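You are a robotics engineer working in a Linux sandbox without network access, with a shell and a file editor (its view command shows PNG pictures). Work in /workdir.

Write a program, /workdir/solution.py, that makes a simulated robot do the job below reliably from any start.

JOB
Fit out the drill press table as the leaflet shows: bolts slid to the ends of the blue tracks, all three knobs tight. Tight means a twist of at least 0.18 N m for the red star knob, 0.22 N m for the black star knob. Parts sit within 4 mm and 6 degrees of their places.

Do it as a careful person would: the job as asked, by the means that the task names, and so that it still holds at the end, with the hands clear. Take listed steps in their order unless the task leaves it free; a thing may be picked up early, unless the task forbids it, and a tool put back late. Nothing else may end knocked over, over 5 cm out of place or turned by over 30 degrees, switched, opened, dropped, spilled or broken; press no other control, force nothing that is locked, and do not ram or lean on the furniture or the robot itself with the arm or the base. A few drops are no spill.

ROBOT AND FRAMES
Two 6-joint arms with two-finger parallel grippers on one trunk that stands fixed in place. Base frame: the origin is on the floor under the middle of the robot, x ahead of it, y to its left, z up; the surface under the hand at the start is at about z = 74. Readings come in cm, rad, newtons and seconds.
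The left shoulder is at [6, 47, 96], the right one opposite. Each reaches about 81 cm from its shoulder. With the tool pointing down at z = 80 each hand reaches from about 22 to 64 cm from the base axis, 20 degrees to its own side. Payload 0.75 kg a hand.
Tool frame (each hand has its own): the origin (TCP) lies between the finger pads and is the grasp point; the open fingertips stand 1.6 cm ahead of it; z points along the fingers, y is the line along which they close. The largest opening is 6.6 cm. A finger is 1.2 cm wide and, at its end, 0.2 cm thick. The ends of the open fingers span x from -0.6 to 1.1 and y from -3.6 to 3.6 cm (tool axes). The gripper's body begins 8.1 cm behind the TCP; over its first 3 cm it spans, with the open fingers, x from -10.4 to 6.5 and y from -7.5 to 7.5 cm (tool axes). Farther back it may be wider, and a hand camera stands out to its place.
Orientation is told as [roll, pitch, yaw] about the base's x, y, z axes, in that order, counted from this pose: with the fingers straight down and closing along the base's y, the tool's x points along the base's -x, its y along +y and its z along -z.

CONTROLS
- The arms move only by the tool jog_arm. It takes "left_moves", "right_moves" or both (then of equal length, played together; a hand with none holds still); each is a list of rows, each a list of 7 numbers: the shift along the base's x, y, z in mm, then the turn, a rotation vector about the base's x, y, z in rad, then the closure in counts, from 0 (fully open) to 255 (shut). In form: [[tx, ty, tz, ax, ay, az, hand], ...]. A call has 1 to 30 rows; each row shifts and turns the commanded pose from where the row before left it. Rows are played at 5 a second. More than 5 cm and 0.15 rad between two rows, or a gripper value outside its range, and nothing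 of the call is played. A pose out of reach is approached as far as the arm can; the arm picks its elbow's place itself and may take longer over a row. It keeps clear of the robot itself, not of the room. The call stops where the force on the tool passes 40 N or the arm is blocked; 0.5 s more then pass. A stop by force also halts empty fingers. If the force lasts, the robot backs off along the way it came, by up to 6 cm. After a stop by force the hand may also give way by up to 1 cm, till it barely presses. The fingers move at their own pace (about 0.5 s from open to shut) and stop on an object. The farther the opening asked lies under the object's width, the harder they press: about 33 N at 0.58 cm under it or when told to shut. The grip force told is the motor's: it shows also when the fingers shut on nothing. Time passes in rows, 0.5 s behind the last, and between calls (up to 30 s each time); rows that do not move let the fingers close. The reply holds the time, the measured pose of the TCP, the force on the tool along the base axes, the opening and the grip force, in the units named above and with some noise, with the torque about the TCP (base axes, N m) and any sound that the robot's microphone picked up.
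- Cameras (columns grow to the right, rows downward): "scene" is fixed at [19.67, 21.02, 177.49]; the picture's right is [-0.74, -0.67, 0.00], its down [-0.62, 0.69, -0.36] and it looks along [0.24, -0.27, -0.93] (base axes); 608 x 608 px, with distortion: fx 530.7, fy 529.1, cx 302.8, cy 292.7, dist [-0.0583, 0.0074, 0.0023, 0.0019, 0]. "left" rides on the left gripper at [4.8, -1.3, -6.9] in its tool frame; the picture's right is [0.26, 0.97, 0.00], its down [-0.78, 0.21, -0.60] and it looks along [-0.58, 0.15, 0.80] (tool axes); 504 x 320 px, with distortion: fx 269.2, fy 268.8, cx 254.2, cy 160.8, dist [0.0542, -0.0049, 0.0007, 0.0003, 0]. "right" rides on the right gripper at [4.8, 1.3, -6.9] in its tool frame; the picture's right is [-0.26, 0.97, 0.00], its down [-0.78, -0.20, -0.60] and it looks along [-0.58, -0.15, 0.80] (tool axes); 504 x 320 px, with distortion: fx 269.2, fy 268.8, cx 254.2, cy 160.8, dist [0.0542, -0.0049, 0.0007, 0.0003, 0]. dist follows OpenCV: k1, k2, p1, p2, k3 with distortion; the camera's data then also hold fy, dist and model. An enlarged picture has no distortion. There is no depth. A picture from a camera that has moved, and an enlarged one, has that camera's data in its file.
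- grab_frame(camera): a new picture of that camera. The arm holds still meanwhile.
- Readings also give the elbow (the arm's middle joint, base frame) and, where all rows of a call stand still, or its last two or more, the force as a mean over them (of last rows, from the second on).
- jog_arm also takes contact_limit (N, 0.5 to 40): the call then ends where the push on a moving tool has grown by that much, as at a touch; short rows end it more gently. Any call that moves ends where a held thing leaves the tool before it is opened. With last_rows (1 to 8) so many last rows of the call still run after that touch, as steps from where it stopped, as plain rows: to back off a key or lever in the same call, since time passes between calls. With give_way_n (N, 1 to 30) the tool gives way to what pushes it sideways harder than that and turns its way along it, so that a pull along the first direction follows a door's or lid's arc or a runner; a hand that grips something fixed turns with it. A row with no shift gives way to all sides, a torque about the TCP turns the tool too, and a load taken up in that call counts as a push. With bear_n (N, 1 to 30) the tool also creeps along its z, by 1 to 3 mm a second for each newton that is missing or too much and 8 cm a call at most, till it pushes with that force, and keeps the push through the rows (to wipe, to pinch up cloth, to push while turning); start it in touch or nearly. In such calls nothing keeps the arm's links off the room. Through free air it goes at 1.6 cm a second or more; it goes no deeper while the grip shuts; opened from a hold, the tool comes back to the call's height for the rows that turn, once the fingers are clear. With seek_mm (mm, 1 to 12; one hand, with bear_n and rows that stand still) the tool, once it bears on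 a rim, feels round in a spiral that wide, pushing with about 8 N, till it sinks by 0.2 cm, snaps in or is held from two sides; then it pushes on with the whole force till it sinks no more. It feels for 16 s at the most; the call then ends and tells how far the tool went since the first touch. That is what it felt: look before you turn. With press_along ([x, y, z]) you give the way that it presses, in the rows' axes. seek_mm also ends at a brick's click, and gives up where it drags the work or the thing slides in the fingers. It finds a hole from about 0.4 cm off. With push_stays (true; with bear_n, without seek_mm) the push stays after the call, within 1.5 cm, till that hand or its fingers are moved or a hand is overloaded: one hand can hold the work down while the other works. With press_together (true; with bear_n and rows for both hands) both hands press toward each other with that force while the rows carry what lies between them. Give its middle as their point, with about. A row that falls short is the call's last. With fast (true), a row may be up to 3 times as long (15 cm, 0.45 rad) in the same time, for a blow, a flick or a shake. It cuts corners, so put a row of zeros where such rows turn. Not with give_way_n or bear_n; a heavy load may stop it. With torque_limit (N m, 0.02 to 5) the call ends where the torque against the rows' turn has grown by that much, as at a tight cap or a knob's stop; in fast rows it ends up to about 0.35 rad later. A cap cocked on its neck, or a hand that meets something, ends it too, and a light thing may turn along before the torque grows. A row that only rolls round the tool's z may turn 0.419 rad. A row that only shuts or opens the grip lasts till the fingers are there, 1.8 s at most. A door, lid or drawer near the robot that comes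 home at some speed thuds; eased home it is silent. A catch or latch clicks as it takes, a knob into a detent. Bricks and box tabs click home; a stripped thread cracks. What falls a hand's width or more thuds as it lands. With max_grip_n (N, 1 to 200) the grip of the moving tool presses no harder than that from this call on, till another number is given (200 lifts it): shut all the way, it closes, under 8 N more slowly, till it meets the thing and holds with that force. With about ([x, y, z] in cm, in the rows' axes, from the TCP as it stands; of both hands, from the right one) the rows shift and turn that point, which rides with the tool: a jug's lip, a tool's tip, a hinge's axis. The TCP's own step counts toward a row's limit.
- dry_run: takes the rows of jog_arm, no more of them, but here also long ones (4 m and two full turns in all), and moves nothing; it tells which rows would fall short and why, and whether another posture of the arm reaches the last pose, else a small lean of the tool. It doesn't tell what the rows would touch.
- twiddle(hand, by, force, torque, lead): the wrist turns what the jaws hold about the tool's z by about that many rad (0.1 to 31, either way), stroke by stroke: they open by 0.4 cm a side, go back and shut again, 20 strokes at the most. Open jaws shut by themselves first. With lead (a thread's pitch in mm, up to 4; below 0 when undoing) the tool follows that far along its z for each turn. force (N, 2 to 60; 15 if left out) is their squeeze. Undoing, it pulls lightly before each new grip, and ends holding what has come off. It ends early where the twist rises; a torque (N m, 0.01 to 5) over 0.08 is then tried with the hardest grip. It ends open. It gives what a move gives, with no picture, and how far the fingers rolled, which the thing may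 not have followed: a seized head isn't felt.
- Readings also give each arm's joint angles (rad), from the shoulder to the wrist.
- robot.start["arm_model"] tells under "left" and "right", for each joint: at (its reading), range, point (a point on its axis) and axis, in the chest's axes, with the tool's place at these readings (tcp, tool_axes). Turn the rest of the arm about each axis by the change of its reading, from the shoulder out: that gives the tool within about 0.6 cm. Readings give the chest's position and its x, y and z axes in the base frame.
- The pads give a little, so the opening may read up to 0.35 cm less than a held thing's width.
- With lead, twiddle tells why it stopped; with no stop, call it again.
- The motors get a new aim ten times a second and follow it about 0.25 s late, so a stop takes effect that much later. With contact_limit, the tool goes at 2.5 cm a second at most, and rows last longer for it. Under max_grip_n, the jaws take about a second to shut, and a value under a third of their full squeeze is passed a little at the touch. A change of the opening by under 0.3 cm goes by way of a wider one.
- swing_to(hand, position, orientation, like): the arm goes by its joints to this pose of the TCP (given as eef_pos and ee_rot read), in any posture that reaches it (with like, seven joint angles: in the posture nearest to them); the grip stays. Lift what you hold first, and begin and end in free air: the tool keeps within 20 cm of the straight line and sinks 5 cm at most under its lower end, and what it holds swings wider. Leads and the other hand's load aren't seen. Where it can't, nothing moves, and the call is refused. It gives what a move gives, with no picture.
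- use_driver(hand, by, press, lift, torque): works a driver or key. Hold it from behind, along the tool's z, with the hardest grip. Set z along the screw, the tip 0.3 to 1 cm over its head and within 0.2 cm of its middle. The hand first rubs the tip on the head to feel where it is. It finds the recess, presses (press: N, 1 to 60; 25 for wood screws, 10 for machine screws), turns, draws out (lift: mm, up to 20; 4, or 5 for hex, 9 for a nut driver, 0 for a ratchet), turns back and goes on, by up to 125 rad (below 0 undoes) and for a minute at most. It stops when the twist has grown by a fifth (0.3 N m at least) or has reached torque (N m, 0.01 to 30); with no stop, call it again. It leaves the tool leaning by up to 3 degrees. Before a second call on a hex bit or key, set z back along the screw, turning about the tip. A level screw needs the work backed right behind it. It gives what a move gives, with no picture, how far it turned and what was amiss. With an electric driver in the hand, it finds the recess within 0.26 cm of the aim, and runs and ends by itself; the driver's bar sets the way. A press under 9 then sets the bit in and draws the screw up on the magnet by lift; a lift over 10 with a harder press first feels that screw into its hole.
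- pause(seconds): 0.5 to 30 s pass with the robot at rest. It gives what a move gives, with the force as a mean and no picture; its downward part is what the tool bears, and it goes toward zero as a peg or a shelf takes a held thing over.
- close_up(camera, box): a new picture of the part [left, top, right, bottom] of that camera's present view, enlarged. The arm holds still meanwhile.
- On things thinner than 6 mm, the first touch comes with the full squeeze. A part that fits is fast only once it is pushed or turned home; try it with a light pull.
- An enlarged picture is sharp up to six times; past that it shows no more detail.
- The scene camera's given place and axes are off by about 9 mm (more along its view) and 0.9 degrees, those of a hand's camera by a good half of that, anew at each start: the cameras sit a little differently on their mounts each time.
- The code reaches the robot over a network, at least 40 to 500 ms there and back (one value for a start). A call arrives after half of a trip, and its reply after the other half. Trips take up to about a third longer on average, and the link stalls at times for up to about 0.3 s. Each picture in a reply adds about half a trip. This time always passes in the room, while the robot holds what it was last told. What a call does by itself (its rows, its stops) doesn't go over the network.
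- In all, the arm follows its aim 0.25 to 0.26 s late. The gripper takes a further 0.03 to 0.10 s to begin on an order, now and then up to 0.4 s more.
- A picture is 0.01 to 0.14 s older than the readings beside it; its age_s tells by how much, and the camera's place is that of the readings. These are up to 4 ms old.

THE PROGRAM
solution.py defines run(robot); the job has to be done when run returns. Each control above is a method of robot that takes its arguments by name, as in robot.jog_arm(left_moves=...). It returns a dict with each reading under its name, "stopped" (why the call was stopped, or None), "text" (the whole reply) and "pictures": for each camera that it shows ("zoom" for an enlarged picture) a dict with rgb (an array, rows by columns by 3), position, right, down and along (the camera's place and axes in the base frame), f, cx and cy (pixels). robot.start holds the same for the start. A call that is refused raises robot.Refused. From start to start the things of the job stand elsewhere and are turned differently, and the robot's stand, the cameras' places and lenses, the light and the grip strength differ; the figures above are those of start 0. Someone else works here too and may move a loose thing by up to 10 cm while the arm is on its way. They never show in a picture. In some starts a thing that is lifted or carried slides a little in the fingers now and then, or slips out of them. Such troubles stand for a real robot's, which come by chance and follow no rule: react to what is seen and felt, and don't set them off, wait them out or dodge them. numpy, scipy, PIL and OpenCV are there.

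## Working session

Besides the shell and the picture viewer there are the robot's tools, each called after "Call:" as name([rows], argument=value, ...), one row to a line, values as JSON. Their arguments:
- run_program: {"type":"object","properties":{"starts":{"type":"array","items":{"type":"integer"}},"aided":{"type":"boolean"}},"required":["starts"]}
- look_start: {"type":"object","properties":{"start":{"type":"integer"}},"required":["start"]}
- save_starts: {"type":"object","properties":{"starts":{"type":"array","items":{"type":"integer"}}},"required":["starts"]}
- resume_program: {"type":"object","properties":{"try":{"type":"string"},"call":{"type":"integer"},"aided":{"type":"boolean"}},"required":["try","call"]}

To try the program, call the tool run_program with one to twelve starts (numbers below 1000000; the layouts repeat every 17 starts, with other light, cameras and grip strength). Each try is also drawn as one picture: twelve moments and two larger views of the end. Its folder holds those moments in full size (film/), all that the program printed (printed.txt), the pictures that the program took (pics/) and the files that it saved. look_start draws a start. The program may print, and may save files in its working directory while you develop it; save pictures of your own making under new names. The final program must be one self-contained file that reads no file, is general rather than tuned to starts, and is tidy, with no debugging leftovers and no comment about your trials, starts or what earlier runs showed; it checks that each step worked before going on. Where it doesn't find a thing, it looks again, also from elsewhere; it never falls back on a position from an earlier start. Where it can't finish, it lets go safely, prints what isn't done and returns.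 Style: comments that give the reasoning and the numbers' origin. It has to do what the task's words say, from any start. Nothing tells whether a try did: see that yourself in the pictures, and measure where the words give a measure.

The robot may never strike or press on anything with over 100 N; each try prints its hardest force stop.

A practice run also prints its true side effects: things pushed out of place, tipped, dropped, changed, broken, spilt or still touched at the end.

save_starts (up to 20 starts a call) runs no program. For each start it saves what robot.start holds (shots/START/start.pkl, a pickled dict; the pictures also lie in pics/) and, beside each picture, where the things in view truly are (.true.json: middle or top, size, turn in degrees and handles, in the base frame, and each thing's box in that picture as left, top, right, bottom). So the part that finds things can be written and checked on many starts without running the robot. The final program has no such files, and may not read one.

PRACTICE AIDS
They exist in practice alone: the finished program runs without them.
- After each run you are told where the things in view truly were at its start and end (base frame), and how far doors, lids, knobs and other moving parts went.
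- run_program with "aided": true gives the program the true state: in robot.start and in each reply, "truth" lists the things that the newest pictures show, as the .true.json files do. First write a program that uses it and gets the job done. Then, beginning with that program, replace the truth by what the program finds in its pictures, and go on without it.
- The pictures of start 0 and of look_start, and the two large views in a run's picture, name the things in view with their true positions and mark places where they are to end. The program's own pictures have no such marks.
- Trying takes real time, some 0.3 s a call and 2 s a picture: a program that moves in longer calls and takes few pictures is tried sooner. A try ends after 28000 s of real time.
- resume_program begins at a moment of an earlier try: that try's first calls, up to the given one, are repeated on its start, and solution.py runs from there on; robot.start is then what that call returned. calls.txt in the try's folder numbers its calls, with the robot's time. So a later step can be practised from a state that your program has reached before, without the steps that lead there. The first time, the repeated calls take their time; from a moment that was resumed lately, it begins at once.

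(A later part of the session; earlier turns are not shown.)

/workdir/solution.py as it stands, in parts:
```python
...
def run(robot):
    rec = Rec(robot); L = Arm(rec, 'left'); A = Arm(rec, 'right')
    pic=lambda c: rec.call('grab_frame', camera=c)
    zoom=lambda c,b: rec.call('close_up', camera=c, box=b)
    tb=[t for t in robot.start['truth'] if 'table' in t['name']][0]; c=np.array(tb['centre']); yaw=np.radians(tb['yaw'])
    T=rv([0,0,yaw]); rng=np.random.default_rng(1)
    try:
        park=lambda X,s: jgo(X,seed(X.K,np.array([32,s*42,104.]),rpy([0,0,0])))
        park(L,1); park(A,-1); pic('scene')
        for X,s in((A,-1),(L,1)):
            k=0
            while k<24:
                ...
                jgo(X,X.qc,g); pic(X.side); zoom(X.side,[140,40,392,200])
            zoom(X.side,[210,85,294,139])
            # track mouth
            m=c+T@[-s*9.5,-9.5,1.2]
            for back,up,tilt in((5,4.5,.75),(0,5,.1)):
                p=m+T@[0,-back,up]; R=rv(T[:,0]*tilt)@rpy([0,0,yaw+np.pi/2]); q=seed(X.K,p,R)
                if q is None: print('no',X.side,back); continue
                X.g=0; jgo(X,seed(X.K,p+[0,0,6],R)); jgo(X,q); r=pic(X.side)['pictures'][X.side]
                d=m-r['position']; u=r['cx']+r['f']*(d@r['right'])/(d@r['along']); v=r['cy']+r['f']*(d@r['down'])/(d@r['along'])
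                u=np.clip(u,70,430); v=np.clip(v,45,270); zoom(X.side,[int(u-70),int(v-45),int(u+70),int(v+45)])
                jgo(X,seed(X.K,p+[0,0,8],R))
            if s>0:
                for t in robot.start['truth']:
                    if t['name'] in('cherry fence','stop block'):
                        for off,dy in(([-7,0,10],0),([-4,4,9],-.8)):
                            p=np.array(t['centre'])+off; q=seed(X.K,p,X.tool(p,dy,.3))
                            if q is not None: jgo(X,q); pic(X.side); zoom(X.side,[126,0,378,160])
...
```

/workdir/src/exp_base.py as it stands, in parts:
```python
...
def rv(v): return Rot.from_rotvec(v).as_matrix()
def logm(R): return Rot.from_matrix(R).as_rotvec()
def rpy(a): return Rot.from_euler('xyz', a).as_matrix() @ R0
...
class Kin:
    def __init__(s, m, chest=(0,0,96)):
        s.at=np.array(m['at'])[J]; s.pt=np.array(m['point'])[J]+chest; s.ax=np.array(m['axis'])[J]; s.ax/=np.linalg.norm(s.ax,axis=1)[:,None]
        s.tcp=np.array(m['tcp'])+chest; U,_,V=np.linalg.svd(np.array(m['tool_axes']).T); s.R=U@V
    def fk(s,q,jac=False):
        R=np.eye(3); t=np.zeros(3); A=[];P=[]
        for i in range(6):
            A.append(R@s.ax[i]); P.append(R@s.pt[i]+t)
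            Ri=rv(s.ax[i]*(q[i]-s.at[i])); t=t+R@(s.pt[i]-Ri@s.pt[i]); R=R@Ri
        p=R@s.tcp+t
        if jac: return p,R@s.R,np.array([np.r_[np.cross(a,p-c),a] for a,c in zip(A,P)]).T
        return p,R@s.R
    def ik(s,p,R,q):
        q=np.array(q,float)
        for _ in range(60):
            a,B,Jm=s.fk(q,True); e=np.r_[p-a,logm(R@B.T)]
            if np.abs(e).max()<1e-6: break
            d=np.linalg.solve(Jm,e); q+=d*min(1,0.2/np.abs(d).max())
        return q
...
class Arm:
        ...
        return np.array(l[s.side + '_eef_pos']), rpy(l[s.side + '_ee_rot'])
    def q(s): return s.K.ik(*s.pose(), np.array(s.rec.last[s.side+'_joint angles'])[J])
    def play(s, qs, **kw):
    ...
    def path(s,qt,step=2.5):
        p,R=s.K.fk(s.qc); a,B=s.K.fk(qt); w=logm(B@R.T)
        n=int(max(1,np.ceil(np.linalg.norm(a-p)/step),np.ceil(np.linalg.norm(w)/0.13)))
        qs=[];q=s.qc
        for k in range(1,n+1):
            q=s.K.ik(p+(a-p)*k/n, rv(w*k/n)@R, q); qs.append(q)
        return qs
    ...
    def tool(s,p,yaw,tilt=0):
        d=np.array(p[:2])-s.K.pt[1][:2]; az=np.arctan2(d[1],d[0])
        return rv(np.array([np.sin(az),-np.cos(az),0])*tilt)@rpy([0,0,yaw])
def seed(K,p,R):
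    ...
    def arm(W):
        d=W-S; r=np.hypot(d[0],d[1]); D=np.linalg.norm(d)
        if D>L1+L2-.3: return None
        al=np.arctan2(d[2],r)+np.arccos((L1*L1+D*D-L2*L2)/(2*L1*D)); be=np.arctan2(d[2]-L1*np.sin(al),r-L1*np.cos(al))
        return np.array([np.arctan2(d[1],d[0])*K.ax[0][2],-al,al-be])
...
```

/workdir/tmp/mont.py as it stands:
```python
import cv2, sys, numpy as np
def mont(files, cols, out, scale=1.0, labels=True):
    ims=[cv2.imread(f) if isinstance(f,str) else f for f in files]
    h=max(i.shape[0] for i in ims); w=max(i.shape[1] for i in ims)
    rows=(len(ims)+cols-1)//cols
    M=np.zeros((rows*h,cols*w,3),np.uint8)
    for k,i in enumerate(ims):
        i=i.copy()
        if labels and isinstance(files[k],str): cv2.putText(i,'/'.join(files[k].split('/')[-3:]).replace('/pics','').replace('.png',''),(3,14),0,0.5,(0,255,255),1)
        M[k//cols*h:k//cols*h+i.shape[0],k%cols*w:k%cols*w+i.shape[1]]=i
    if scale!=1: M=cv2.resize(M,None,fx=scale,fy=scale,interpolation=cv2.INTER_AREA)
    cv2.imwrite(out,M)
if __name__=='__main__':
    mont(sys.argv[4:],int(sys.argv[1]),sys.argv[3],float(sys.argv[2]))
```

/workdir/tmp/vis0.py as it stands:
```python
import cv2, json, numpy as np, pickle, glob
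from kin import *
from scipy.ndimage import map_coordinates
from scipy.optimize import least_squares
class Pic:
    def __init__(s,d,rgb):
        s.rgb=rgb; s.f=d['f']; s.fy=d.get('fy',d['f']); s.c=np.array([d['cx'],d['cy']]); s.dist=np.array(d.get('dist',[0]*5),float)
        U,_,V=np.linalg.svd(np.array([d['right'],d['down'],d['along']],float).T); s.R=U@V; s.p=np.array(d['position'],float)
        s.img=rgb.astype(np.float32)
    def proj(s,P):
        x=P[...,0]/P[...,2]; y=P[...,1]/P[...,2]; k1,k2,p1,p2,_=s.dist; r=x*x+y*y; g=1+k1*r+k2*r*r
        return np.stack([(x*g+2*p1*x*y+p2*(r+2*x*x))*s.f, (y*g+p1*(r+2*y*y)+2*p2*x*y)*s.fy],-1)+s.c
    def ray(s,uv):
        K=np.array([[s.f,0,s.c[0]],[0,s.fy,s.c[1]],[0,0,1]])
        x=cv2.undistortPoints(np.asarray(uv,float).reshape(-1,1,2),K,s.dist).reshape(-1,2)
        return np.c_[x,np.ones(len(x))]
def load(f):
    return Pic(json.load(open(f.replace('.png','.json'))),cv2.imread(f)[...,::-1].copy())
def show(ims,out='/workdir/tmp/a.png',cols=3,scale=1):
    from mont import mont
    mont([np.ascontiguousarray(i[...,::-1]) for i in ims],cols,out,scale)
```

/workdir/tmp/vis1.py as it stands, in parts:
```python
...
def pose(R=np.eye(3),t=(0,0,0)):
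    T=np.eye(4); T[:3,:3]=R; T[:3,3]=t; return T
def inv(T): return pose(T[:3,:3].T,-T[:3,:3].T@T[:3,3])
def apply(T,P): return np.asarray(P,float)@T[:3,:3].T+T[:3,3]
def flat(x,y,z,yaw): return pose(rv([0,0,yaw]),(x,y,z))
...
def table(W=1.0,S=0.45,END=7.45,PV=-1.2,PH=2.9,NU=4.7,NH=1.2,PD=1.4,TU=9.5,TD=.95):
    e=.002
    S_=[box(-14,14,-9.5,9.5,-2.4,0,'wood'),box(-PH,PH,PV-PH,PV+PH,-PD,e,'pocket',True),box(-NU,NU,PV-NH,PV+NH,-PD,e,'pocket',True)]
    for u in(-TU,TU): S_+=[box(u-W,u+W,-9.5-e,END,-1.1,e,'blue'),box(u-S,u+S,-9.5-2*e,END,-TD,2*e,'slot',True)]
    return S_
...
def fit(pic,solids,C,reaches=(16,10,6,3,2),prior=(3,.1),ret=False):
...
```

View /workdir/tmp/a.png

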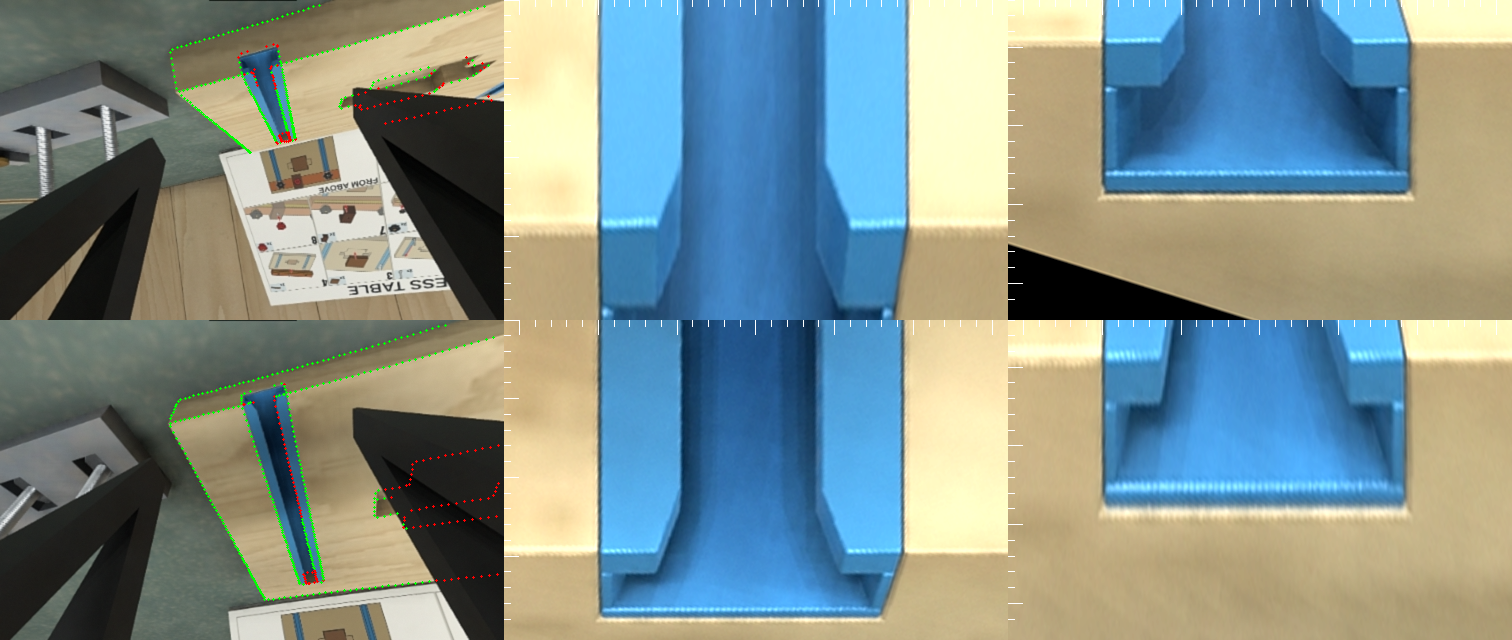

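```bash
cd /workdir
cat > tmp/an7.py <<'EOF'
from vis1 import *
D=pickle.load(open('fits2.pkl','rb'))
s7=pickle.load(open('/workdir/shots/7/start.pkl','rb')); K=Kin(s7['arm_model']['right'])
p0=Pic(s7['pictures']['right'],s7['pictures']['right']['rgb']); X=inv(pose(rpy(s7['right_ee_rot']),s7['right_eef_pos']))@pose(p0.R,p0.p); np.set_printoptions(precision=3); print(X); np.set_printoptions(precision=2)
import sys; sys.path.insert(0,'/workdir/src'); from exp_base import seed
data={}
for st,(T,o) in D.items():
    d=[]
    for f,Cr,C,m in o:
        pic=load(f); C,res,vis,m=fit(pic,table(W=.955,S=.435,END=7.44),C,reaches=(3,2)); P,n,tg,ID=m; k=(ID<12)|(ID>35)
        if k.sum()<110 or (st==7 and '056' in f) or (st==24 and '027' in f): continue
        Tt=Cr@inv(X); q=K.ik(Tt[:3,3],Tt[:3,:3],seed(K,Tt[:3,3],Tt[:3,:3]))
        g=lambda x:(pic.proj(apply(inv(C@pose(rv(x[3:]),x[:3])),P[k]))*n[k]).sum(1)-tg[k]
        r=least_squares(g,np.zeros(6),loss='cauchy',f_scale=.3); C=C@pose(rv(r.x[3:]),r.x[:3]); H=r.jac.T@r.jac/.5**2
        d.append((q,C,H))
    data[st]=(T,d)
pickle.dump((K,X,data),open('cal.pkl','wb'))
EOF
cat > tmp/an8.py <<'EOF'
from vis1 import *
K,X,data=pickle.load(open('cal.pkl','rb'))
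def torques(q):
    p,R,Jm=K.fk(q,True); A=Jm[3:].T
    # joint points
    Rr=np.eye(3); t=np.zeros(3); P=[]
    for i in range(6):
        P.append(Rr@K.pt[i]+t); Ri=rv(K.ax[i]*(q[i]-K.at[i])); t=t+Rr@(K.pt[i]-Ri@K.pt[i]); Rr=Rr@Ri
    ms=[(1,.8,P[1]+.65*(P[2]-P[1])),(2,.32,P[2]+.35*(P[4]-P[2])),(3,.41,P[2]+.8*(P[4]-P[2])),(4,.12,P[4]+4*R[:,2]),(5,.65,p-11*R[:,2]-1*R[:,0])]
    return np.array([sum(m*9.8*np.cross(c-P[j],[0,0,-1])@A[j]/100 for l,m,c in ms if l>=j) for j in range(6)])
def run(st,use):
    T,d=data[st]; n=len(d); tq=[torques(q) for q,_,_ in d]
    blocks=dict(table=3,mount=6,off=6,flex=6,back=6,base=3,poe=36,sin=12,scale=6,dirb=6); sig=dict(table=[3,3,.1],mount=[.5]*3+[.02]*3,off=[.05]*6,flex=[.03]*6,back=[.02]*6,base=[1,.03,.03],poe=([.2]*3+[.01]*3)*6,sin=[.02]*12,scale=[.02]*6,dirb=[.01]*6)
    use=['table','mount']+use; S=np.concatenate([sig[u] for u in use]); idx=np.cumsum([0]+[blocks[u] for u in use])
    def errs(x):
        v={u:x[idx[i]:idx[i+1]] for i,u in enumerate(use)}; Tt=T@flat(*v['table'][:2],0,v['table'][2]); E=[]
        for k,((q,C,H),t) in enumerate(zip(d,tq)):
            qq=q+v.get('off',0)+v.get('flex',0)*t+v.get('back',0)*np.tanh(t/.03)+v.get('scale',0)*(q-q0)+v.get('dirb',0)*np.sign(q-d[k-1][0])
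            if 'sin' in v: qq=qq+v['sin'][:6]*np.sin(q)+v['sin'][6:]*np.cos(q)
            M=np.eye(4)
            if 'base' in v: b=v['base']; Rb=rv([b[1],b[2],0]); M=pose(Rb,K.pt[1]-Rb@K.pt[1]+[0,0,b[0]])
            for i in range(6):
                if 'poe' in v: b=v['poe'][6*i:6*i+6]; Rb=rv(b[3:]); M=M@pose(Rb,K.pt[i]-Rb@K.pt[i]+b[:3])
                Ri=rv(K.ax[i]*(qq[i]-K.at[i])); M=M@pose(Ri,K.pt[i]-Ri@K.pt[i])
            m=v['mount']; Cp=M@pose(K.R,K.tcp)@X@pose(rv(m[3:]),m[:3]); e=inv(Tt@C)@Cp; E.append(np.r_[e[:3,3],logm(e[:3,:3])])
        return np.array(E)
    q0=np.mean([q for q,_,_ in d],0)
    Ws=[np.linalg.cholesky(np.linalg.inv(np.linalg.inv(H)+np.diag([.04**2]*3+[.001**2]*3))).T for _,_,H in d]
    r=least_squares(lambda x:np.r_[np.concatenate([W@e for W,e in zip(Ws,errs(x))]),x/S],np.zeros(len(S)),x_scale=S,max_nfev=8)
    E=errs(r.x); print(st,n,use[2:],'cost %.0f'%r.cost,'mm',E[:,:3].std(0)*10,'deg',np.degrees(E[:,3:].std(0)))
    if use[2:] in(['off','flex','back'],['off','flex','base']):
        for i,u in enumerate(use): print('     ',u,r.x[idx[i]:idx[i+1]]*np.array([10 if s_>.15 else 1000 for s_ in sig[u]]))
for st in data:
    for use in(['off'],['off','flex'],['off','flex','back'],['off','flex','dirb'],['off','flex','base'],['off','flex','scale'],['off','flex','sin'],['off','flex','poe']): run(st,use)
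EOF
cd tmp; time timeout 200 python3 an7.py; time timeout 350 python3 an8.py
```

```text
[[-0.257 -0.775 -0.578  4.805]
 [ 0.966 -0.207 -0.153  1.32 ]
 [-0.001 -0.598  0.802 -6.889]
 [ 0.     0.     0.     1.   ]]Traceback (most recent call last):
  File "/workdir/tmp/an7.py", line 12, in <module>
    Tt=Cr@inv(X); q=K.ik(Tt[:3,3],Tt[:3,:3],seed(K,Tt[:3,3],Tt[:3,:3]))
                    ~~~~^^^^^^^^^^^^^^^^^^^^^^^^^^^^^^^^^^^^^^^^^^^^^^^
  File "/workdir/tmp/kin.py", line 24, in ik
    a,B,Jm=s.fk(q,True); e=np.r_[p-a,logm(R@B.T)]
           ~~~~^^^^^^^^
  File "/workdir/tmp/kin.py", line 17, in fk
    Ri=rv(s.ax[i]*(q[i]-s.at[i])); t=t+R@(s.pt[i]-Ri@s.pt[i]); R=R@Ri
                   ~^^^
IndexError: too many indices for array: array is 0-dimensional, but 1 were indexed

real	0m2.876s
user	0m2.864s
sys	0m0.174s
Traceback (most recent call last):
  File "/workdir/tmp/an8.py", line 2, in <module>
    K,X,data=pickle.load(open('cal.pkl','rb'))
                         ~~~~^^^^^^^^^^^^^^^^
FileNotFoundError: [Errno 2] No such file or directory: 'cal.pkl'

real	0m0.917s
user	0m1.011s
sys	0m0.115s
```

```bash
cd /workdir/tmp; python3 - <<'EOF'
s=open('an7.py').read()
s=s.replace("Tt=Cr@inv(X); q=K.ik(Tt[:3,3],Tt[:3,:3],seed(K,Tt[:3,3],Tt[:3,:3]))","Tt=Cr@inv(X); q=seed(K,Tt[:3,3],Tt[:3,:3])\n        if q is None: continue\n        q=K.ik(Tt[:3,3],Tt[:3,:3],q)")
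open('an7.py','w').write(s)
EOF
time timeout 200 python3 an7.py; time timeout 350 python3 an8.py
```

```text
[[-0.257 -0.775 -0.578  4.805]
 [ 0.966 -0.207 -0.153  1.32 ]
 [-0.001 -0.598  0.802 -6.889]
 [ 0.     0.     0.     1.   ]]
7 17 ['off'] cost 37 mm [0.56 1.16 0.65] deg [0.24 0.08 0.18]
7 17 ['off', 'flex'] cost 32 mm [0.5  1.12 0.69] deg [0.22 0.08 0.18]
7 17 ['off', 'flex', 'back'] cost 31 mm [0.49 1.12 0.69] deg [0.22 0.07 0.18]
      table [ -4.76 -10.46  -6.18]
      mount [-3.54  0.91  7.63 -1.08  5.07  3.27]
      off [-18.53  -5.85  -1.89  67.47  42.26 -19.94]
      flex [  0.     0.39   1.89   4.39 -12.78  -2.77]
      back [ 0.   -0.94 -0.3  -0.37  0.04  0.84]
7 17 ['off', 'flex', 'dirb'] cost 31 mm [0.5  1.11 0.69] deg [0.22 0.08 0.17]
7 17 ['off', 'flex', 'base'] cost 20 mm [0.44 0.88 0.67] deg [0.22 0.08 0.16]
      table [-5.09 -9.92 -4.56]
      mount [-3.75  0.05  8.64 -2.09  4.29  2.54]
      off [-18.63  -6.43   1.16  65.25  42.1  -21.71]
      flex [-0.    0.09  0.07  0.32 -7.47 14.83]
      base [ 2.41 -0.72  7.37]
7 17 ['off', 'flex', 'scale'] cost 25 mm [0.44 1.06 0.59] deg [0.22 0.08 0.16]
7 17 ['off', 'flex', 'sin'] cost 25 mm [0.43 1.08 0.59] deg [0.22 0.08 0.17]
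7 17 ['off', 'flex', 'poe'] cost 13 mm [0.42 0.84 0.6 ] deg [0.22 0.08 0.16]
24 17 ['off'] cost 7444 mm [ 8.79 10.66  6.1 ] deg [4.15 0.73 1.69]
24 17 ['off', 'flex'] cost 6302 mm [ 8.45 11.07  6.95] deg [3.74 0.77 1.79]
24 17 ['off', 'flex', 'back'] cost 5765 mm [ 8.59 11.25  7.4 ] deg [3.59 0.85 1.75]
      table [-6.45 -7.28  9.26]
      mount [  1.02  -5.2    5.49   7.37  -4.09 -11.37]
      off [ -20.37   11.1  -179.18   71.31   63.17  -36.58]
      flex [  -0.     -2.25   55.82   55.25 -265.41  -15.93]
      back [  0.     1.78 -28.67 -11.17  25.17   0.3 ]
24 17 ['off', 'flex', 'dirb'] cost 5727 mm [ 8.3  11.6   7.59] deg [3.62 0.76 1.77]
24 17 ['off', 'flex', 'base'] cost 6199 mm [ 8.75 11.52  7.3 ] deg [3.76 0.77 1.79]
      table [-12.41  -1.2    2.71]
      mount [ 0.84 -9.28 13.94  2.31  0.87 -6.07]
      off [ -18.36   70.8  -216.76   74.23   57.57  -29.37]
      flex [  -0.     -4.32   54.31   39.28 -166.26  -14.3 ]
      base [ 17.98  -0.   -19.49]
24 17 ['off', 'flex', 'scale'] cost 5954 mm [ 8.62 11.15  7.45] deg [3.68 0.74 1.7 ]
24 17 ['off', 'flex', 'sin'] cost 4158 mm [ 8.15 11.01  8.82] deg [3.04 0.9  1.77]
24 17 ['off', 'flex', 'poe'] cost 5422 mm [ 9.01 11.13  7.36] deg [3.52 0.95 1.64]
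5 24 ['off'] cost 18 mm [0.46 0.57 0.25] deg [0.07 0.06 0.04]
5 24 ['off', 'flex'] cost 16 mm [0.45 0.52 0.2 ] deg [0.07 0.07 0.04]
5 24 ['off', 'flex', 'back'] cost 16 mm [0.45 0.52 0.19] deg [0.07 0.07 0.04]
      table [ 3.67 -3.71 -2.66]
      mount [-0.01 -2.22  6.13  1.48  3.87  5.3 ]
      off [  0.59  -1.48   4.92 -18.98  20.63  12.12]
      flex [ 0.    0.13 -0.35 -8.88  3.2  -0.6 ]
      back [-0.   -0.24  0.79  0.55 -0.3   0.11]
5 24 ['off', 'flex', 'dirb'] cost 16 mm [0.45 0.52 0.2 ] deg [0.07 0.07 0.04]
5 24 ['off', 'flex', 'base'] cost 9 mm [0.31 0.34 0.19] deg [0.05 0.05 0.03]
      table [ 3.09 -3.21 -3.92]
      mount [-0.02 -2.98  7.22  1.1   4.78  6.25]
      off [  0.8    1.08   2.21 -17.62  18.79  13.43]
      flex [ 0.   -0.02  0.4  -3.    4.11 -5.09]
      base [ 2.22 -2.8  -1.37]
5 24 ['off', 'flex', 'scale'] cost 15 mm [0.41 0.5  0.2 ] deg [0.07 0.07 0.04]
5 24 ['off', 'flex', 'sin'] cost 15 mm [0.4  0.49 0.21] deg [0.07 0.06 0.04]
5 24 ['off', 'flex', 'poe'] cost 7 mm [0.29 0.31 0.15] deg [0.04 0.05 0.03]
real	0m7.555s
user	0m7.613s
sys	0m0.136s

real	0m57.080s
user	0m58.775s
sys	0m0.154s
```

```bash
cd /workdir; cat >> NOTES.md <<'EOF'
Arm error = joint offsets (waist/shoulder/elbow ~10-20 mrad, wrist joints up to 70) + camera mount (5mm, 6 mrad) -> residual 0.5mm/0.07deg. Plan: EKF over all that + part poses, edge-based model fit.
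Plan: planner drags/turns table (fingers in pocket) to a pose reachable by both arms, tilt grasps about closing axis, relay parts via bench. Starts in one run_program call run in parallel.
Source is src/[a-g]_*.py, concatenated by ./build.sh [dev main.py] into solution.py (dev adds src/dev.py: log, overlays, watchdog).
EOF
cat > src/a_base.py <<'EOF'
"""Fit out the drill press table: bolts, insert, fence, washers, knobs, stop block.

The arms are soft and read some degrees off, while the fits leave about a
millimetre. So nothing is placed by the readings alone:
- Every part has a model of solids. Its edges are matched to the pictures, and
  one Kalman filter holds the parts' poses, the joints' offsets and the
  cameras' mounts.
- The joints stick. Fine moves are made in joint space, with the command led
  ahead by the friction that each joint has just shown.
- The table is first slid to a place where the hands reach all of its seats.

Lengths are in cm and angles in rad. A pose is a 4 x 4 matrix.
"""
import itertools

import cv2
import numpy as np
from scipy import ndimage, sparse
from scipy.sparse.csgraph import dijkstra
from scipy.spatial.transform import Rotation

BENCH = 74.0  # height of the bench top, from the task
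UP = np.array([0.0, 0.0, 1.0])
DOWN = np.diag([-1.0, 1.0, -1.0])  # the tool's axes at zero roll, pitch and yaw


class Failed(Exception):
    """A step did not work; the message says what was found."""


# ---------------------------------------------------------------- poses

def norm(v):
    return np.linalg.norm(v, axis=-1)


def unit(v):
    return np.asarray(v, float) / (norm(v)[..., None] + 1e-12)


def wrap(angle, period=2 * np.pi):
    return (angle + period / 2) % period - period / 2


def turn(vector):
    return cv2.Rodrigues(np.asarray(vector, float))[0]


def turn_of(matrix):
    return Rotation.from_matrix(matrix).as_rotvec()


def pose(axes=np.eye(3), place=(0, 0, 0)):
    result = np.eye(4)
    result[:3, :3], result[:3, 3] = axes, place
    return result


def shift(x=0.0, y=0.0, z=0.0):
    return pose(place=(x, y, z))


def level(x, y, z, yaw):
    return pose(turn(UP * yaw), (x, y, z))


def yaw_of(T):
    return np.arctan2(T[1, 0], T[0, 0])


def inv(T):
    return pose(T[:3, :3].T, -T[:3, :3].T @ T[:3, 3])


def apply(T, points):
    return np.asarray(points, float) @ T[:3, :3].T + T[:3, 3]


def step(six):
    """The small motion (shift, rotation vector) as a pose."""
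    return pose(turn(six[3:]), six[:3])


def step_of(T):
    return np.r_[T[:3, 3], turn_of(T[:3, :3])]


def squared(columns):
    """The rotation nearest to three rounded axes."""
    u, _, v = np.linalg.svd(np.array(columns, float).T)
    return u @ v


EOF
cat > src/b_solid.py <<'EOF'
# ---------------------------------------------------------------- solids

# A colour is (mean log brightness, log red/green, log blue/green), measured in
# pictures against the bench mat beside it, so light and colour cast drop out.
# The last number is how far the brightness strays; steel mirrors the room.
COLOURS = {
    "bench": (0.0, 0.0, 0.0, 0.2), "birch": (0.45, 0.2, -0.15, 0.2),
    "pocket": (0.1, 0.2, -0.17, 0.3), "blue": (-0.03, -0.5, 0.39, 0.2),
    "slot": (-0.35, -0.5, 0.4, 0.3), "cherry": (0.17, 0.5, -0.24, 0.2),
    "scale": (0.25, 0.26, -1.2, 0.25), "fibre": (0.09, 0.37, -0.22, 0.2),
    "walnut": (-0.14, 0.34, -0.06, 0.2), "bore": (-0.8, 0.45, -0.3, 0.5),
    "grey": (0.35, 0.08, 0.08, 0.2), "recess": (-0.4, 0.07, 0.1, 0.4),
    "steel": (0.6, 0.08, 0.09, 0.5), "brass": (-0.1, 0.32, -0.54, 0.3),
    "black": (-0.75, 0.1, 0.07, 0.3), "red": (-0.3, 1.25, 0.0, 0.25),
    "finger": (-0.6, 0.14, 0.03, 0.3), "paper": (0.75, 0.08, 0.05, 0.2),
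}
PAINT = {name: i for i, name in enumerate(COLOURS)}
PALETTE = np.array(list(COLOURS.values()))
FAR = 1e6  # the depth of a ray that hits nothing


class Prism:
    """A convex solid between two level polygons, corners counterclockwise.

    A cut is taken away from the shape's other solids and paints what it bares.
    A solid that is not sharp hides things, but its edges are not looked for.
    """

    def __init__(self, outline, z0, z1, colour, top=None, cut=False, sharp=True):
        self.paint, self.cut, self.sharp = PAINT[colour], cut, sharp
        low = np.c_[outline, np.full(len(outline), z0)]
        high = np.c_[outline if top is None else top, np.full(len(outline), z1)]
        sides = unit(np.cross(np.roll(low, -1, 0) - low, high - low))
        self.normals = np.r_[sides, [UP, -UP]]
        self.offsets = np.r_[(sides * low).sum(1), z1, -z0]
        self.corners = np.r_[low, high]
        self.lines = [np.array(line) for a, b in
                      ((low, np.roll(low, -1, 0)), (high, np.roll(high, -1, 0)), (low, high))
                      for line in zip(a, b)]

    def edges(self, eye):
        return self.lines

    def span(self, eye, rays):
        """Where each ray enters and leaves, and the normals that face it there."""
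        rate = rays @ self.normals.T
        depth = (self.offsets - self.normals @ eye) / np.where(abs(rate) < 1e-9, 1e-9, rate)
        enter, leave = np.where(rate < 0, depth, -FAR), np.where(rate >= 0, depth, FAR)
        return (enter.max(1), leave.min(1),
                self.normals[enter.argmax(1)], -self.normals[leave.argmin(1)])


class Round(Prism):
    """An upright cylinder."""

    def __init__(self, radius, z0, z1, colour, at=(0, 0), **kind):
        self.radius, self.at, self.heights = radius, np.array(at, float), (z0, z1)
        x, y = at
        super().__init__(rectangle(x - radius, x + radius, y - radius, y + radius),
                         z0, z1, colour, **kind)

    def rim(self, angles, z):
        return np.c_[self.at + self.radius * np.c_[np.cos(angles), np.sin(angles)],
                     np.broadcast_to(z, len(angles))]

    def edges(self, eye):
        rims = [self.rim(np.linspace(k, k + 1, 13) * np.pi / 2, z)
                for z in self.heights for k in range(4)]
        away = eye[:2] - self.at
        if norm(away) <= self.radius:
            return rims
        towards, half = np.arctan2(away[1], away[0]), np.arccos(self.radius / norm(away))
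        return rims + [self.rim(np.full(2, towards + s * half), self.heights) for s in (-1, 1)]

    def span(self, eye, rays):
        enter, leave, front, back = super().span(eye, rays)
        away, flat = eye[:2] - self.at, rays[:, :2]
        a, b = (flat * flat).sum(1) + 1e-12, flat @ away
        root = b * b - a * (away @ away - self.radius ** 2)
        near, far = ((-b + s * np.sqrt(abs(root))) / a for s in (-1, 1))
        out = [np.c_[(away + flat * t[:, None]) / self.radius, 0 * t] for t in (near, far)]
        return (np.where(root > 0, np.maximum(enter, near), FAR), np.minimum(leave, far),
                np.where((near > enter)[:, None], out[0], front),
                np.where((far < leave)[:, None], -out[1], back))


def rectangle(x0, x1, y0, y1):
    x0, x1, y0, y1 = *sorted((x0, x1)), *sorted((y0, y1))
    return np.array([(x0, y0), (x1, y0), (x1, y1), (x0, y1)], float)


def block(length, width, z0, z1, colour, at=(0, 0), **kind):
    return Prism(rectangle(-length / 2, length / 2, -width / 2, width / 2) + at,
                 z0, z1, colour, **kind)


class Shape:
    """Solids less cuts. It looks the same after a turn by its period."""

    def __init__(self, solids, period=2 * np.pi):
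        self.solids, self.period = solids, period
        corners = np.concatenate([s.corners for s in solids if not s.cut])
        self.low, self.high = corners.min(0), corners.max(0)
        self.hull = Prism(rectangle(self.low[0], self.high[0], self.low[1], self.high[1]),
                          self.low[2], self.high[2], "bench")

    def cast(self, eye, rays):
        """The depth, paint and normal that each ray meets first."""
        depth, paint = np.full(len(rays), FAR), np.zeros(len(rays), int)
        normal = np.tile(UP, (len(rays), 1))
        enter, leave = self.hull.span(eye, rays)[:2]
        near = np.flatnonzero((enter <= leave) & (leave > 0))
        if not len(near):
            return depth, paint, normal
        spans = [(s, s.span(eye, rays[near])) for s in self.solids]
        cuts = [(s.paint, span) for s, span in spans if s.cut]
        for solid, (enter, leave, facing, _) in spans:
            if solid.cut:
                continue
            colour = np.full(len(near), solid.paint)
            for cut_paint, (begin, end, _, wall) in cuts * 2:  # twice: cuts overlap
                inside = (begin <= enter) & (enter < end)
                if inside.any():
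                    enter = np.where(inside, end, enter)
                    facing = np.where(inside[:, None], wall, facing)
                    colour[inside] = cut_paint
            hit = (0 < enter) & (enter < leave) & (enter < depth[near])
            depth[near[hit]], paint[near[hit]] = enter[hit], colour[hit]
            normal[near[hit]] = facing[hit]
        return depth, paint, normal


EOF
cat > src/c_parts.py <<'EOF'
# ---------------------------------------------------------------- parts
# Sizes are measured in enlarged pictures and in the leaflet's view from above.
# Each part's origin is the middle of its foot. The table's x runs along the
# fence, and its y along the tracks, from their mouths to their ends.

SKIN = 0.002  # lets a cut or an inlay break the surface that it lies in
TABLE_TOP = 2.4
TRACK_X, TRACK_MOUTH, TRACK_END = 9.5, -9.5, 7.44
CHANNEL_FLOOR, CHANNEL_ROOF = TABLE_TOP - 0.82, TABLE_TOP - 0.28
POCKET_Y, POCKET_WIDTH, POCKET_FLOOR = -1.2, 5.74, 1.0
BOLT_LENGTH, HEAD_LENGTH, HEAD_HEIGHT = 5.4, 2.4, 0.3
FENCE_Y = TRACK_END - HEAD_LENGTH / 2  # where the bolts stand when they are home
FENCE_TOP, STUD_X, STUD_TOP = 4.0, 2.5, 5.6
BLOCK_ROOF, BLOCK_TOP = 2.8, 3.8
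WASHER_TOP, KNOB_TOP = 0.2, 2.2
BOARD_TOP, BOLT_SEAT, RIB_TOP = 1.2, 0.5, 2.2


def table_shape():
    top, at = TABLE_TOP, (0, POCKET_Y)
    solids = [block(28, 19, 0, top, "birch")]
    for length, width in ((POCKET_WIDTH, POCKET_WIDTH), (9.36, 2.36)):
        # The rim's 1 mm chamfer is as bright as the top; the edge shows below it.
        solids += [block(length, width, POCKET_FLOOR, top - 0.1, "pocket", at, cut=True),
                   block(length, width, top - 0.1 - SKIN, top + SKIN, "birch", at, cut=True,
                         sharp=False, top=at + rectangle(-0.5, 0.5, -0.5, 0.5)
                         * (length + 0.2, width + 0.2))]
    for x in (-TRACK_X, TRACK_X):
        def strip(half, out, end=TRACK_END):
            return rectangle(x - half, x + half, TRACK_MOUTH - out, end)
        flare = strip(0.6, 2 * SKIN, TRACK_MOUTH + 0.45)
        flare[2:, 0] = x + 0.43, x - 0.43
        solids += [Prism(strip(0.955, SKIN), top - 0.95, top + SKIN, "blue"),
                   Prism(strip(0.87, 2 * SKIN), CHANNEL_FLOOR, CHANNEL_ROOF, "slot", cut=True),
                   Prism(strip(0.435, 2 * SKIN), CHANNEL_ROOF - SKIN, top + 2 * SKIN, "slot",
                         cut=True),
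                   Prism(flare, CHANNEL_ROOF - SKIN, top + 2 * SKIN, "slot", cut=True)]
    return Shape(solids)


def bolt_shape():
    nose = [(0.65, 0.7), (0.27, HEAD_LENGTH / 2), (-0.27, HEAD_LENGTH / 2), (-0.65, 0.7)]
    return Shape([Prism(np.r_[nose, -np.array(nose)], 0, HEAD_HEIGHT, "steel"),
                  Round(0.4, HEAD_HEIGHT, BOLT_LENGTH - 0.06, "steel"),
                  Round(0.32, BOLT_LENGTH - 0.06, BOLT_LENGTH, "grey")], np.pi)


def fence_shape():
    return Shape([block(28, 4, 0, FENCE_TOP, "cherry"),
                  block(26.4, 2 * SKIN, 2.4, 3.6, "scale", (0, -2), sharp=False),
                  Round(0.3, FENCE_TOP, STUD_TOP, "steel", (STUD_X, 0))]
                 + [Round(0.5, -SKIN, FENCE_TOP + SKIN, "bore", (x, 0), cut=True)
                    for x in (-TRACK_X, TRACK_X)])


def knob_shape(radius, ring, colour):
    """A star of six lobes on a hub, with a brass thread that shows on top."""
    solids = [Round(0.8 * radius, 1.1, KNOB_TOP, colour, sharp=False),
              Round(0.5 * radius, 0, 1.1, colour),
              Round(ring, 0, KNOB_TOP + SKIN, "brass"),
              Round(0.8 * ring, -SKIN, KNOB_TOP + 2 * SKIN, "bore", cut=True)]
    for a in np.arange(6) * np.pi / 3:
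        solids.append(Round(0.27 * radius, 1.1, KNOB_TOP - 0.15, colour,
                            0.73 * radius * np.array([np.cos(a), np.sin(a)])))
    return Shape(solids, np.pi / 3)


TABLE, BOLT, FENCE = table_shape(), bolt_shape(), fence_shape()
BLACK_KNOB, RED_KNOB = knob_shape(2.0, 0.5, "black"), knob_shape(1.5, 0.4, "red")
INSERT = Shape([block(5.6, 5.6, 0, TABLE_TOP - POCKET_FLOOR, "fibre")], np.pi / 2)
WASHER = Shape([Round(1.2, 0, WASHER_TOP, "brass"),
                Round(0.45, -SKIN, WASHER_TOP + SKIN, "brass", cut=True)], 0.1)
STOP_BLOCK = Shape([block(3.6, 6.4, 0, BLOCK_TOP, "walnut"),
                    block(3.6 + SKIN, 4.2, -SKIN, BLOCK_ROOF, "walnut", cut=True),
                    Round(0.4, BLOCK_ROOF - SKIN, BLOCK_TOP + SKIN, "bore", cut=True)], np.pi)
BOLT_PLACES, WASHER_PLACES = (-7.5, -2.5), (2.5, 7.5)  # along the hardware board
BOARD = Shape([block(20, 6, 0, BOARD_TOP, "grey")]
              + [block(1.6, 2.7, BOLT_SEAT, BOARD_TOP + SKIN, "recess", (x, 0), cut=True)
                 for x in BOLT_PLACES]
              + [block(1.0, 5.0, BOARD_TOP, RIB_TOP, "grey", (x, 0)) for x in WASHER_PLACES])

TIP = 1.6  # the fingertips' lead on the TCP, from the task


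def finger_shape(side, p=(-0.6, 0.6, 0.12, -1.5, 1.6, 0.0, 1.6)):
    """One finger in the tool's axes, with its pad at y = 0; side is its sign of y."""
    return Shape([Prism(rectangle(p[3], p[4], side * p[5], side * p[6]), -2.0, TIP, "finger",
                        top=rectangle(p[0], p[1], 0, side * p[2]))])


FINGERS = {side: finger_shape(side) for side in (-1, 1)}


EOF
cat > src/d_edges.py <<'EOF'
# ---------------------------------------------------------------- pictures

def colour_of(rgb):
    logs = np.log(np.maximum(rgb, 0) + 6)  # the 6 tames the grain in the blacks
    return np.stack([logs.mean(-1), logs[..., 0] - logs[..., 1],
                     logs[..., 2] - logs[..., 1]], -1)


class Picture:
    """A picture with its lens. The camera's axes are right, down and along."""

    def __init__(self, data, camera):
        self.camera, self.rgb = camera, np.asarray(data["rgb"], np.float32)
        self.size = np.array(self.rgb.shape[1::-1])
        self.f = np.array([data["f"], data.get("fy", data["f"])])
        self.centre = np.array([data["cx"], data["cy"]])
        self.dist = data.get("dist", [0] * 5)
        self.read = pose(squared([data[k] for k in ("right", "down", "along")]),
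                         data["position"])

    def project(self, points):
        """Pixels of points in the camera's axes; far outside where not in view."""
        z = np.maximum(points[..., 2], 0.5)
        x, y = (np.clip(points[..., i] / z, -1.6, 1.6) for i in (0, 1))
        k1, k2, p1, p2 = self.dist[:4]
        r = x * x + y * y
        gain = 1 + k1 * r + k2 * r * r
        pixels = self.centre + self.f * np.stack(
            [x * gain + 2 * p1 * x * y + p2 * (r + 2 * x * x),
             y * gain + 2 * p2 * x * y + p1 * (r + 2 * y * y)], -1)
        return np.where(points[..., 2:] > 0.5, pixels, -1e4)

    def shows(self, pixels, border=0):
        return ((pixels >= border) & (pixels <= self.size - 1 - border)).all(-1)

    def sample(self, pixels):
        pixels = pixels.astype(np.float32)
        return cv2.remap(self.rgb, pixels[..., 0], pixels[..., 1], cv2.INTER_CUBIC,
                         borderMode=cv2.BORDER_REPLICATE)


def render(scene, rays):
    """Depth and expected colour along rays; scene lists (shape, pose in the camera, up)."""
    depth, colour = np.full(len(rays), FAR), np.tile(PALETTE[0], (len(rays), 1))
    for shape, T, up in scene:
        d, paint, normal = shape.cast(inv(T)[:3, 3], rays @ T[:3, :3])
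        hit = d < depth
        depth[hit], colour[hit] = d[hit], PALETTE[paint[hit]]
        colour[hit, 0] += 0.5 * (np.maximum(normal[hit] @ up, 0) - 1)  # sides are darker
    return depth, colour


class Edges:
    """Points on those edges of a shape that should show, and where they do show."""

    SPACING = 5  # pixels between points; each is averaged over as many
    FLANK = 2.5  # pixels from an edge at which its two colours are read

    def __init__(self, picture, shape, T, scene):
        self.picture = picture
        points, along, lines = self.strew(shape, T)
        seen = apply(T, points)
        pixels = picture.project(seen)
        along = unit(picture.project(apply(T, points + 0.01 * along)) - pixels)
        across = np.c_[-along[:, 1], along[:, 0]]
        rays = np.concatenate([seen / seen[:, 2:] + np.c_[across * s / picture.f, 0 * lines]
                               for s in (-self.FLANK, -0.5, 0.5, self.FLANK)])
        depth, colour = render(scene, rays)
        gap = depth.reshape(4, -1)[1:3] - seen[:, 2]
        far_a, a, b, far_b = colour.reshape(4, -1, 4)
        # Kept: not hidden, with a contrast, and with no other edge close beside it.
        keep = ((gap.min(0) > -0.3) & (gap.min(0) < 0.3) & (abs(b - a)[:, :3].max(1) > 0.17)
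                & (abs(far_a - a)[:, :3].max(1) < 0.2) & (abs(far_b - b)[:, :3].max(1) < 0.2))
        self.points, self.lines, self.pixels = points[keep], lines[keep], pixels[keep]
        self.across, self.depth = across[keep], seen[keep, 2]
        self.contrast = (b - a)[keep, :3]
        self.stray = np.hypot(a[keep, 3], b[keep, 3])

    def strew(self, shape, T):
        picture, found = self.picture, [np.zeros((0, 7))]
        lines = [line for s in shape.solids if s.sharp for line in s.edges(inv(T)[:3, 3])]
        for number, line in enumerate(lines):
            if len(line) == 2:  # in pieces, since one end may lie far out of view
                line = np.linspace(*line, 25)
            pixels = picture.project(apply(T, line))
            inside = picture.shows(pixels, -150)
            run = np.r_[0, np.cumsum(norm(np.diff(pixels, axis=0)) * inside[1:] * inside[:-1])]
            count = int(run[-1] / self.SPACING + 0.5)
            if count:
                at = (np.arange(count) + 0.5) * run[-1] / count
                i = np.searchsorted(run, at) - 1
                piece = line[i + 1] - line[i]
                found.append(np.c_[line[i] + piece * ((at - run[i]) / np.diff(run)[i])[:, None],
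                                   unit(piece), np.full(count, number)])
        found = np.concatenate(found)
        found = found[picture.shows(picture.project(apply(T, found[:, :3])), 5)]
        return found[:, :3], found[:, 3:6], found[:, 6].astype(int)

    def slopes(self, T):
        """Pixels across each edge for a small step of the shape, in its own axes."""
        seen = apply(T, self.points)
        g = self.across * self.picture.f / seen[:, 2:]
        g = np.c_[g, -(g * seen[:, :2]).sum(1) / seen[:, 2]] @ T[:3, :3]
        return np.c_[g, np.cross(self.points, g)]

    def moved(self, T):
        """Pixels by which each point has moved across its edge with the shape at T."""
        return ((self.picture.project(apply(T, self.points)) - self.pixels) * self.across).sum(1)

    def scan(self, reach):
        """Score the steps in colour within reach pixels of each point, by half pixels."""
        flank = int(2 * self.FLANK)
        s = np.arange(-2 * reach - flank, 2 * reach + flank + 1) / 2
        line = self.pixels[:, None] + self.across[:, None] * s[:, None]
        along = self.across[:, None, ::-1] * (1, -1)
        rgb = sum(self.picture.sample(line + k * along) for k in range(-2, 3)) / 5
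        steep = ndimage.convolve1d(norm(np.gradient(rgb, axis=1)), [0.25, 0.5, 0.25], axis=1)
        before, here, after = (steep[:, flank + k:len(s) - flank + k] for k in (-1, 0, 1))
        a, b = rgb[:, :-2 * flank], rgb[:, 2 * flank:]
        found, wanted = colour_of(b) - colour_of(a), self.contrast[:, None]
        hue = 0.05 + 0.25 * abs(wanted[..., 1:]).max(-1)
        spread = np.stack([self.stray[:, None] + 0.25 * abs(wanted[..., 0]), hue, hue], -1)
        weight = (1, 2.5, 2.5)  # hue counts for more: shadows leave it alone
        agrees = (found * weight * unit(wanted * weight)).sum(-1)
        crisp = here / (norm(b - a) + 10)  # a shadow's border is soft, an edge is not
        self.score = (np.exp(-0.5 * (((found - wanted) / spread) ** 2).sum(-1))
                      * np.clip(agrees / 0.3, 0, 1) * np.clip(crisp / 0.1, 0, 1) ** 2
                      * (here >= before) * (here > after) * (here > 1.5))
        self.offsets = s[flank:-flank] + 0.25 * (before - after) / np.minimum(
            before - 2 * here + after, -1e-6)
        self.reach = reach

    def vote(self, slopes, covariance):
        """The offsets of the likely pose that most points agree on, by shrinking draws."""
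        draws, best = np.random.default_rng(0), np.zeros(6)
        root = np.linalg.cholesky(covariance + 1e-12 * np.eye(6))
        rows = np.arange(len(slopes))
        for size in (1.0, 0.5, 0.25, 0.12):
            slack = max(3.0, 0.6 * size * self.reach)
            score = ndimage.gaussian_filter1d(ndimage.maximum_filter1d(
                self.score ** 0.5, int(slack), axis=1), slack / 3, axis=1)
            tried = np.r_[[best], best + size * draws.normal(size=(600, 6))]
            at = np.rint(2 * (tried @ root.T @ slopes.T + self.reach)).astype(int)
            votes = (score[rows, np.clip(at, 0, 4 * self.reach)]
                     * (abs(at - 2 * self.reach) <= 2 * self.reach)).mean(1)
            best = tried[(votes - 0.003 * (tried ** 2).sum(1)).argmax()]
        return slopes @ root @ best

    def pick(self, expected, width):
        """The best step near the expected offsets, and whether there is one."""
        grid = np.arange(-2 * self.reach, 2 * self.reach + 1) / 2
        score = self.score * np.exp(-0.5 * ((grid - expected[:, None]) / width) ** 2)
        return self.offsets[np.arange(len(score)), score.argmax(1)], score.max(1) > 0.08


EOF
cat > src/e_belief.py <<'EOF'
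# ---------------------------------------------------------------- belief

class Belief:
    """A Kalman filter over the corrections to all poses and calibrations."""

    def __init__(self):
        self.x, self.P = np.zeros(0), np.zeros((0, 0))

    def add(self, spread):
        slots = len(self.x) + np.arange(len(spread))
        self.x, self.P = np.pad(self.x, (0, len(slots))), np.pad(self.P, (0, len(slots)))
        self.reset(slots, spread)
        return slots

    def reset(self, slots, spread):
        self.x[slots] = self.P[slots] = self.P[:, slots] = 0
        self.P[slots, slots] = np.square(spread)

    def fade(self, slots, kept, noise):
        self.x[slots] *= kept
        self.P[slots] *= kept
        self.P[:, slots] *= kept
        self.P[np.ix_(slots, slots)] += noise

    def derivative(self, function, x, slots):
        """How a pose steps, in its own axes, with each correction."""
        back, result = inv(function(x)), np.zeros((6, len(x)))
        for i in set(slots):
            T = back @ function(x + 1e-4 * (np.arange(len(x)) == i))
            result[:, i] = np.r_[T[:3, 3], T[2, 1], T[0, 2], T[1, 0]] / 1e-4
        return result

    def updated(self, x, H, misses, weights):
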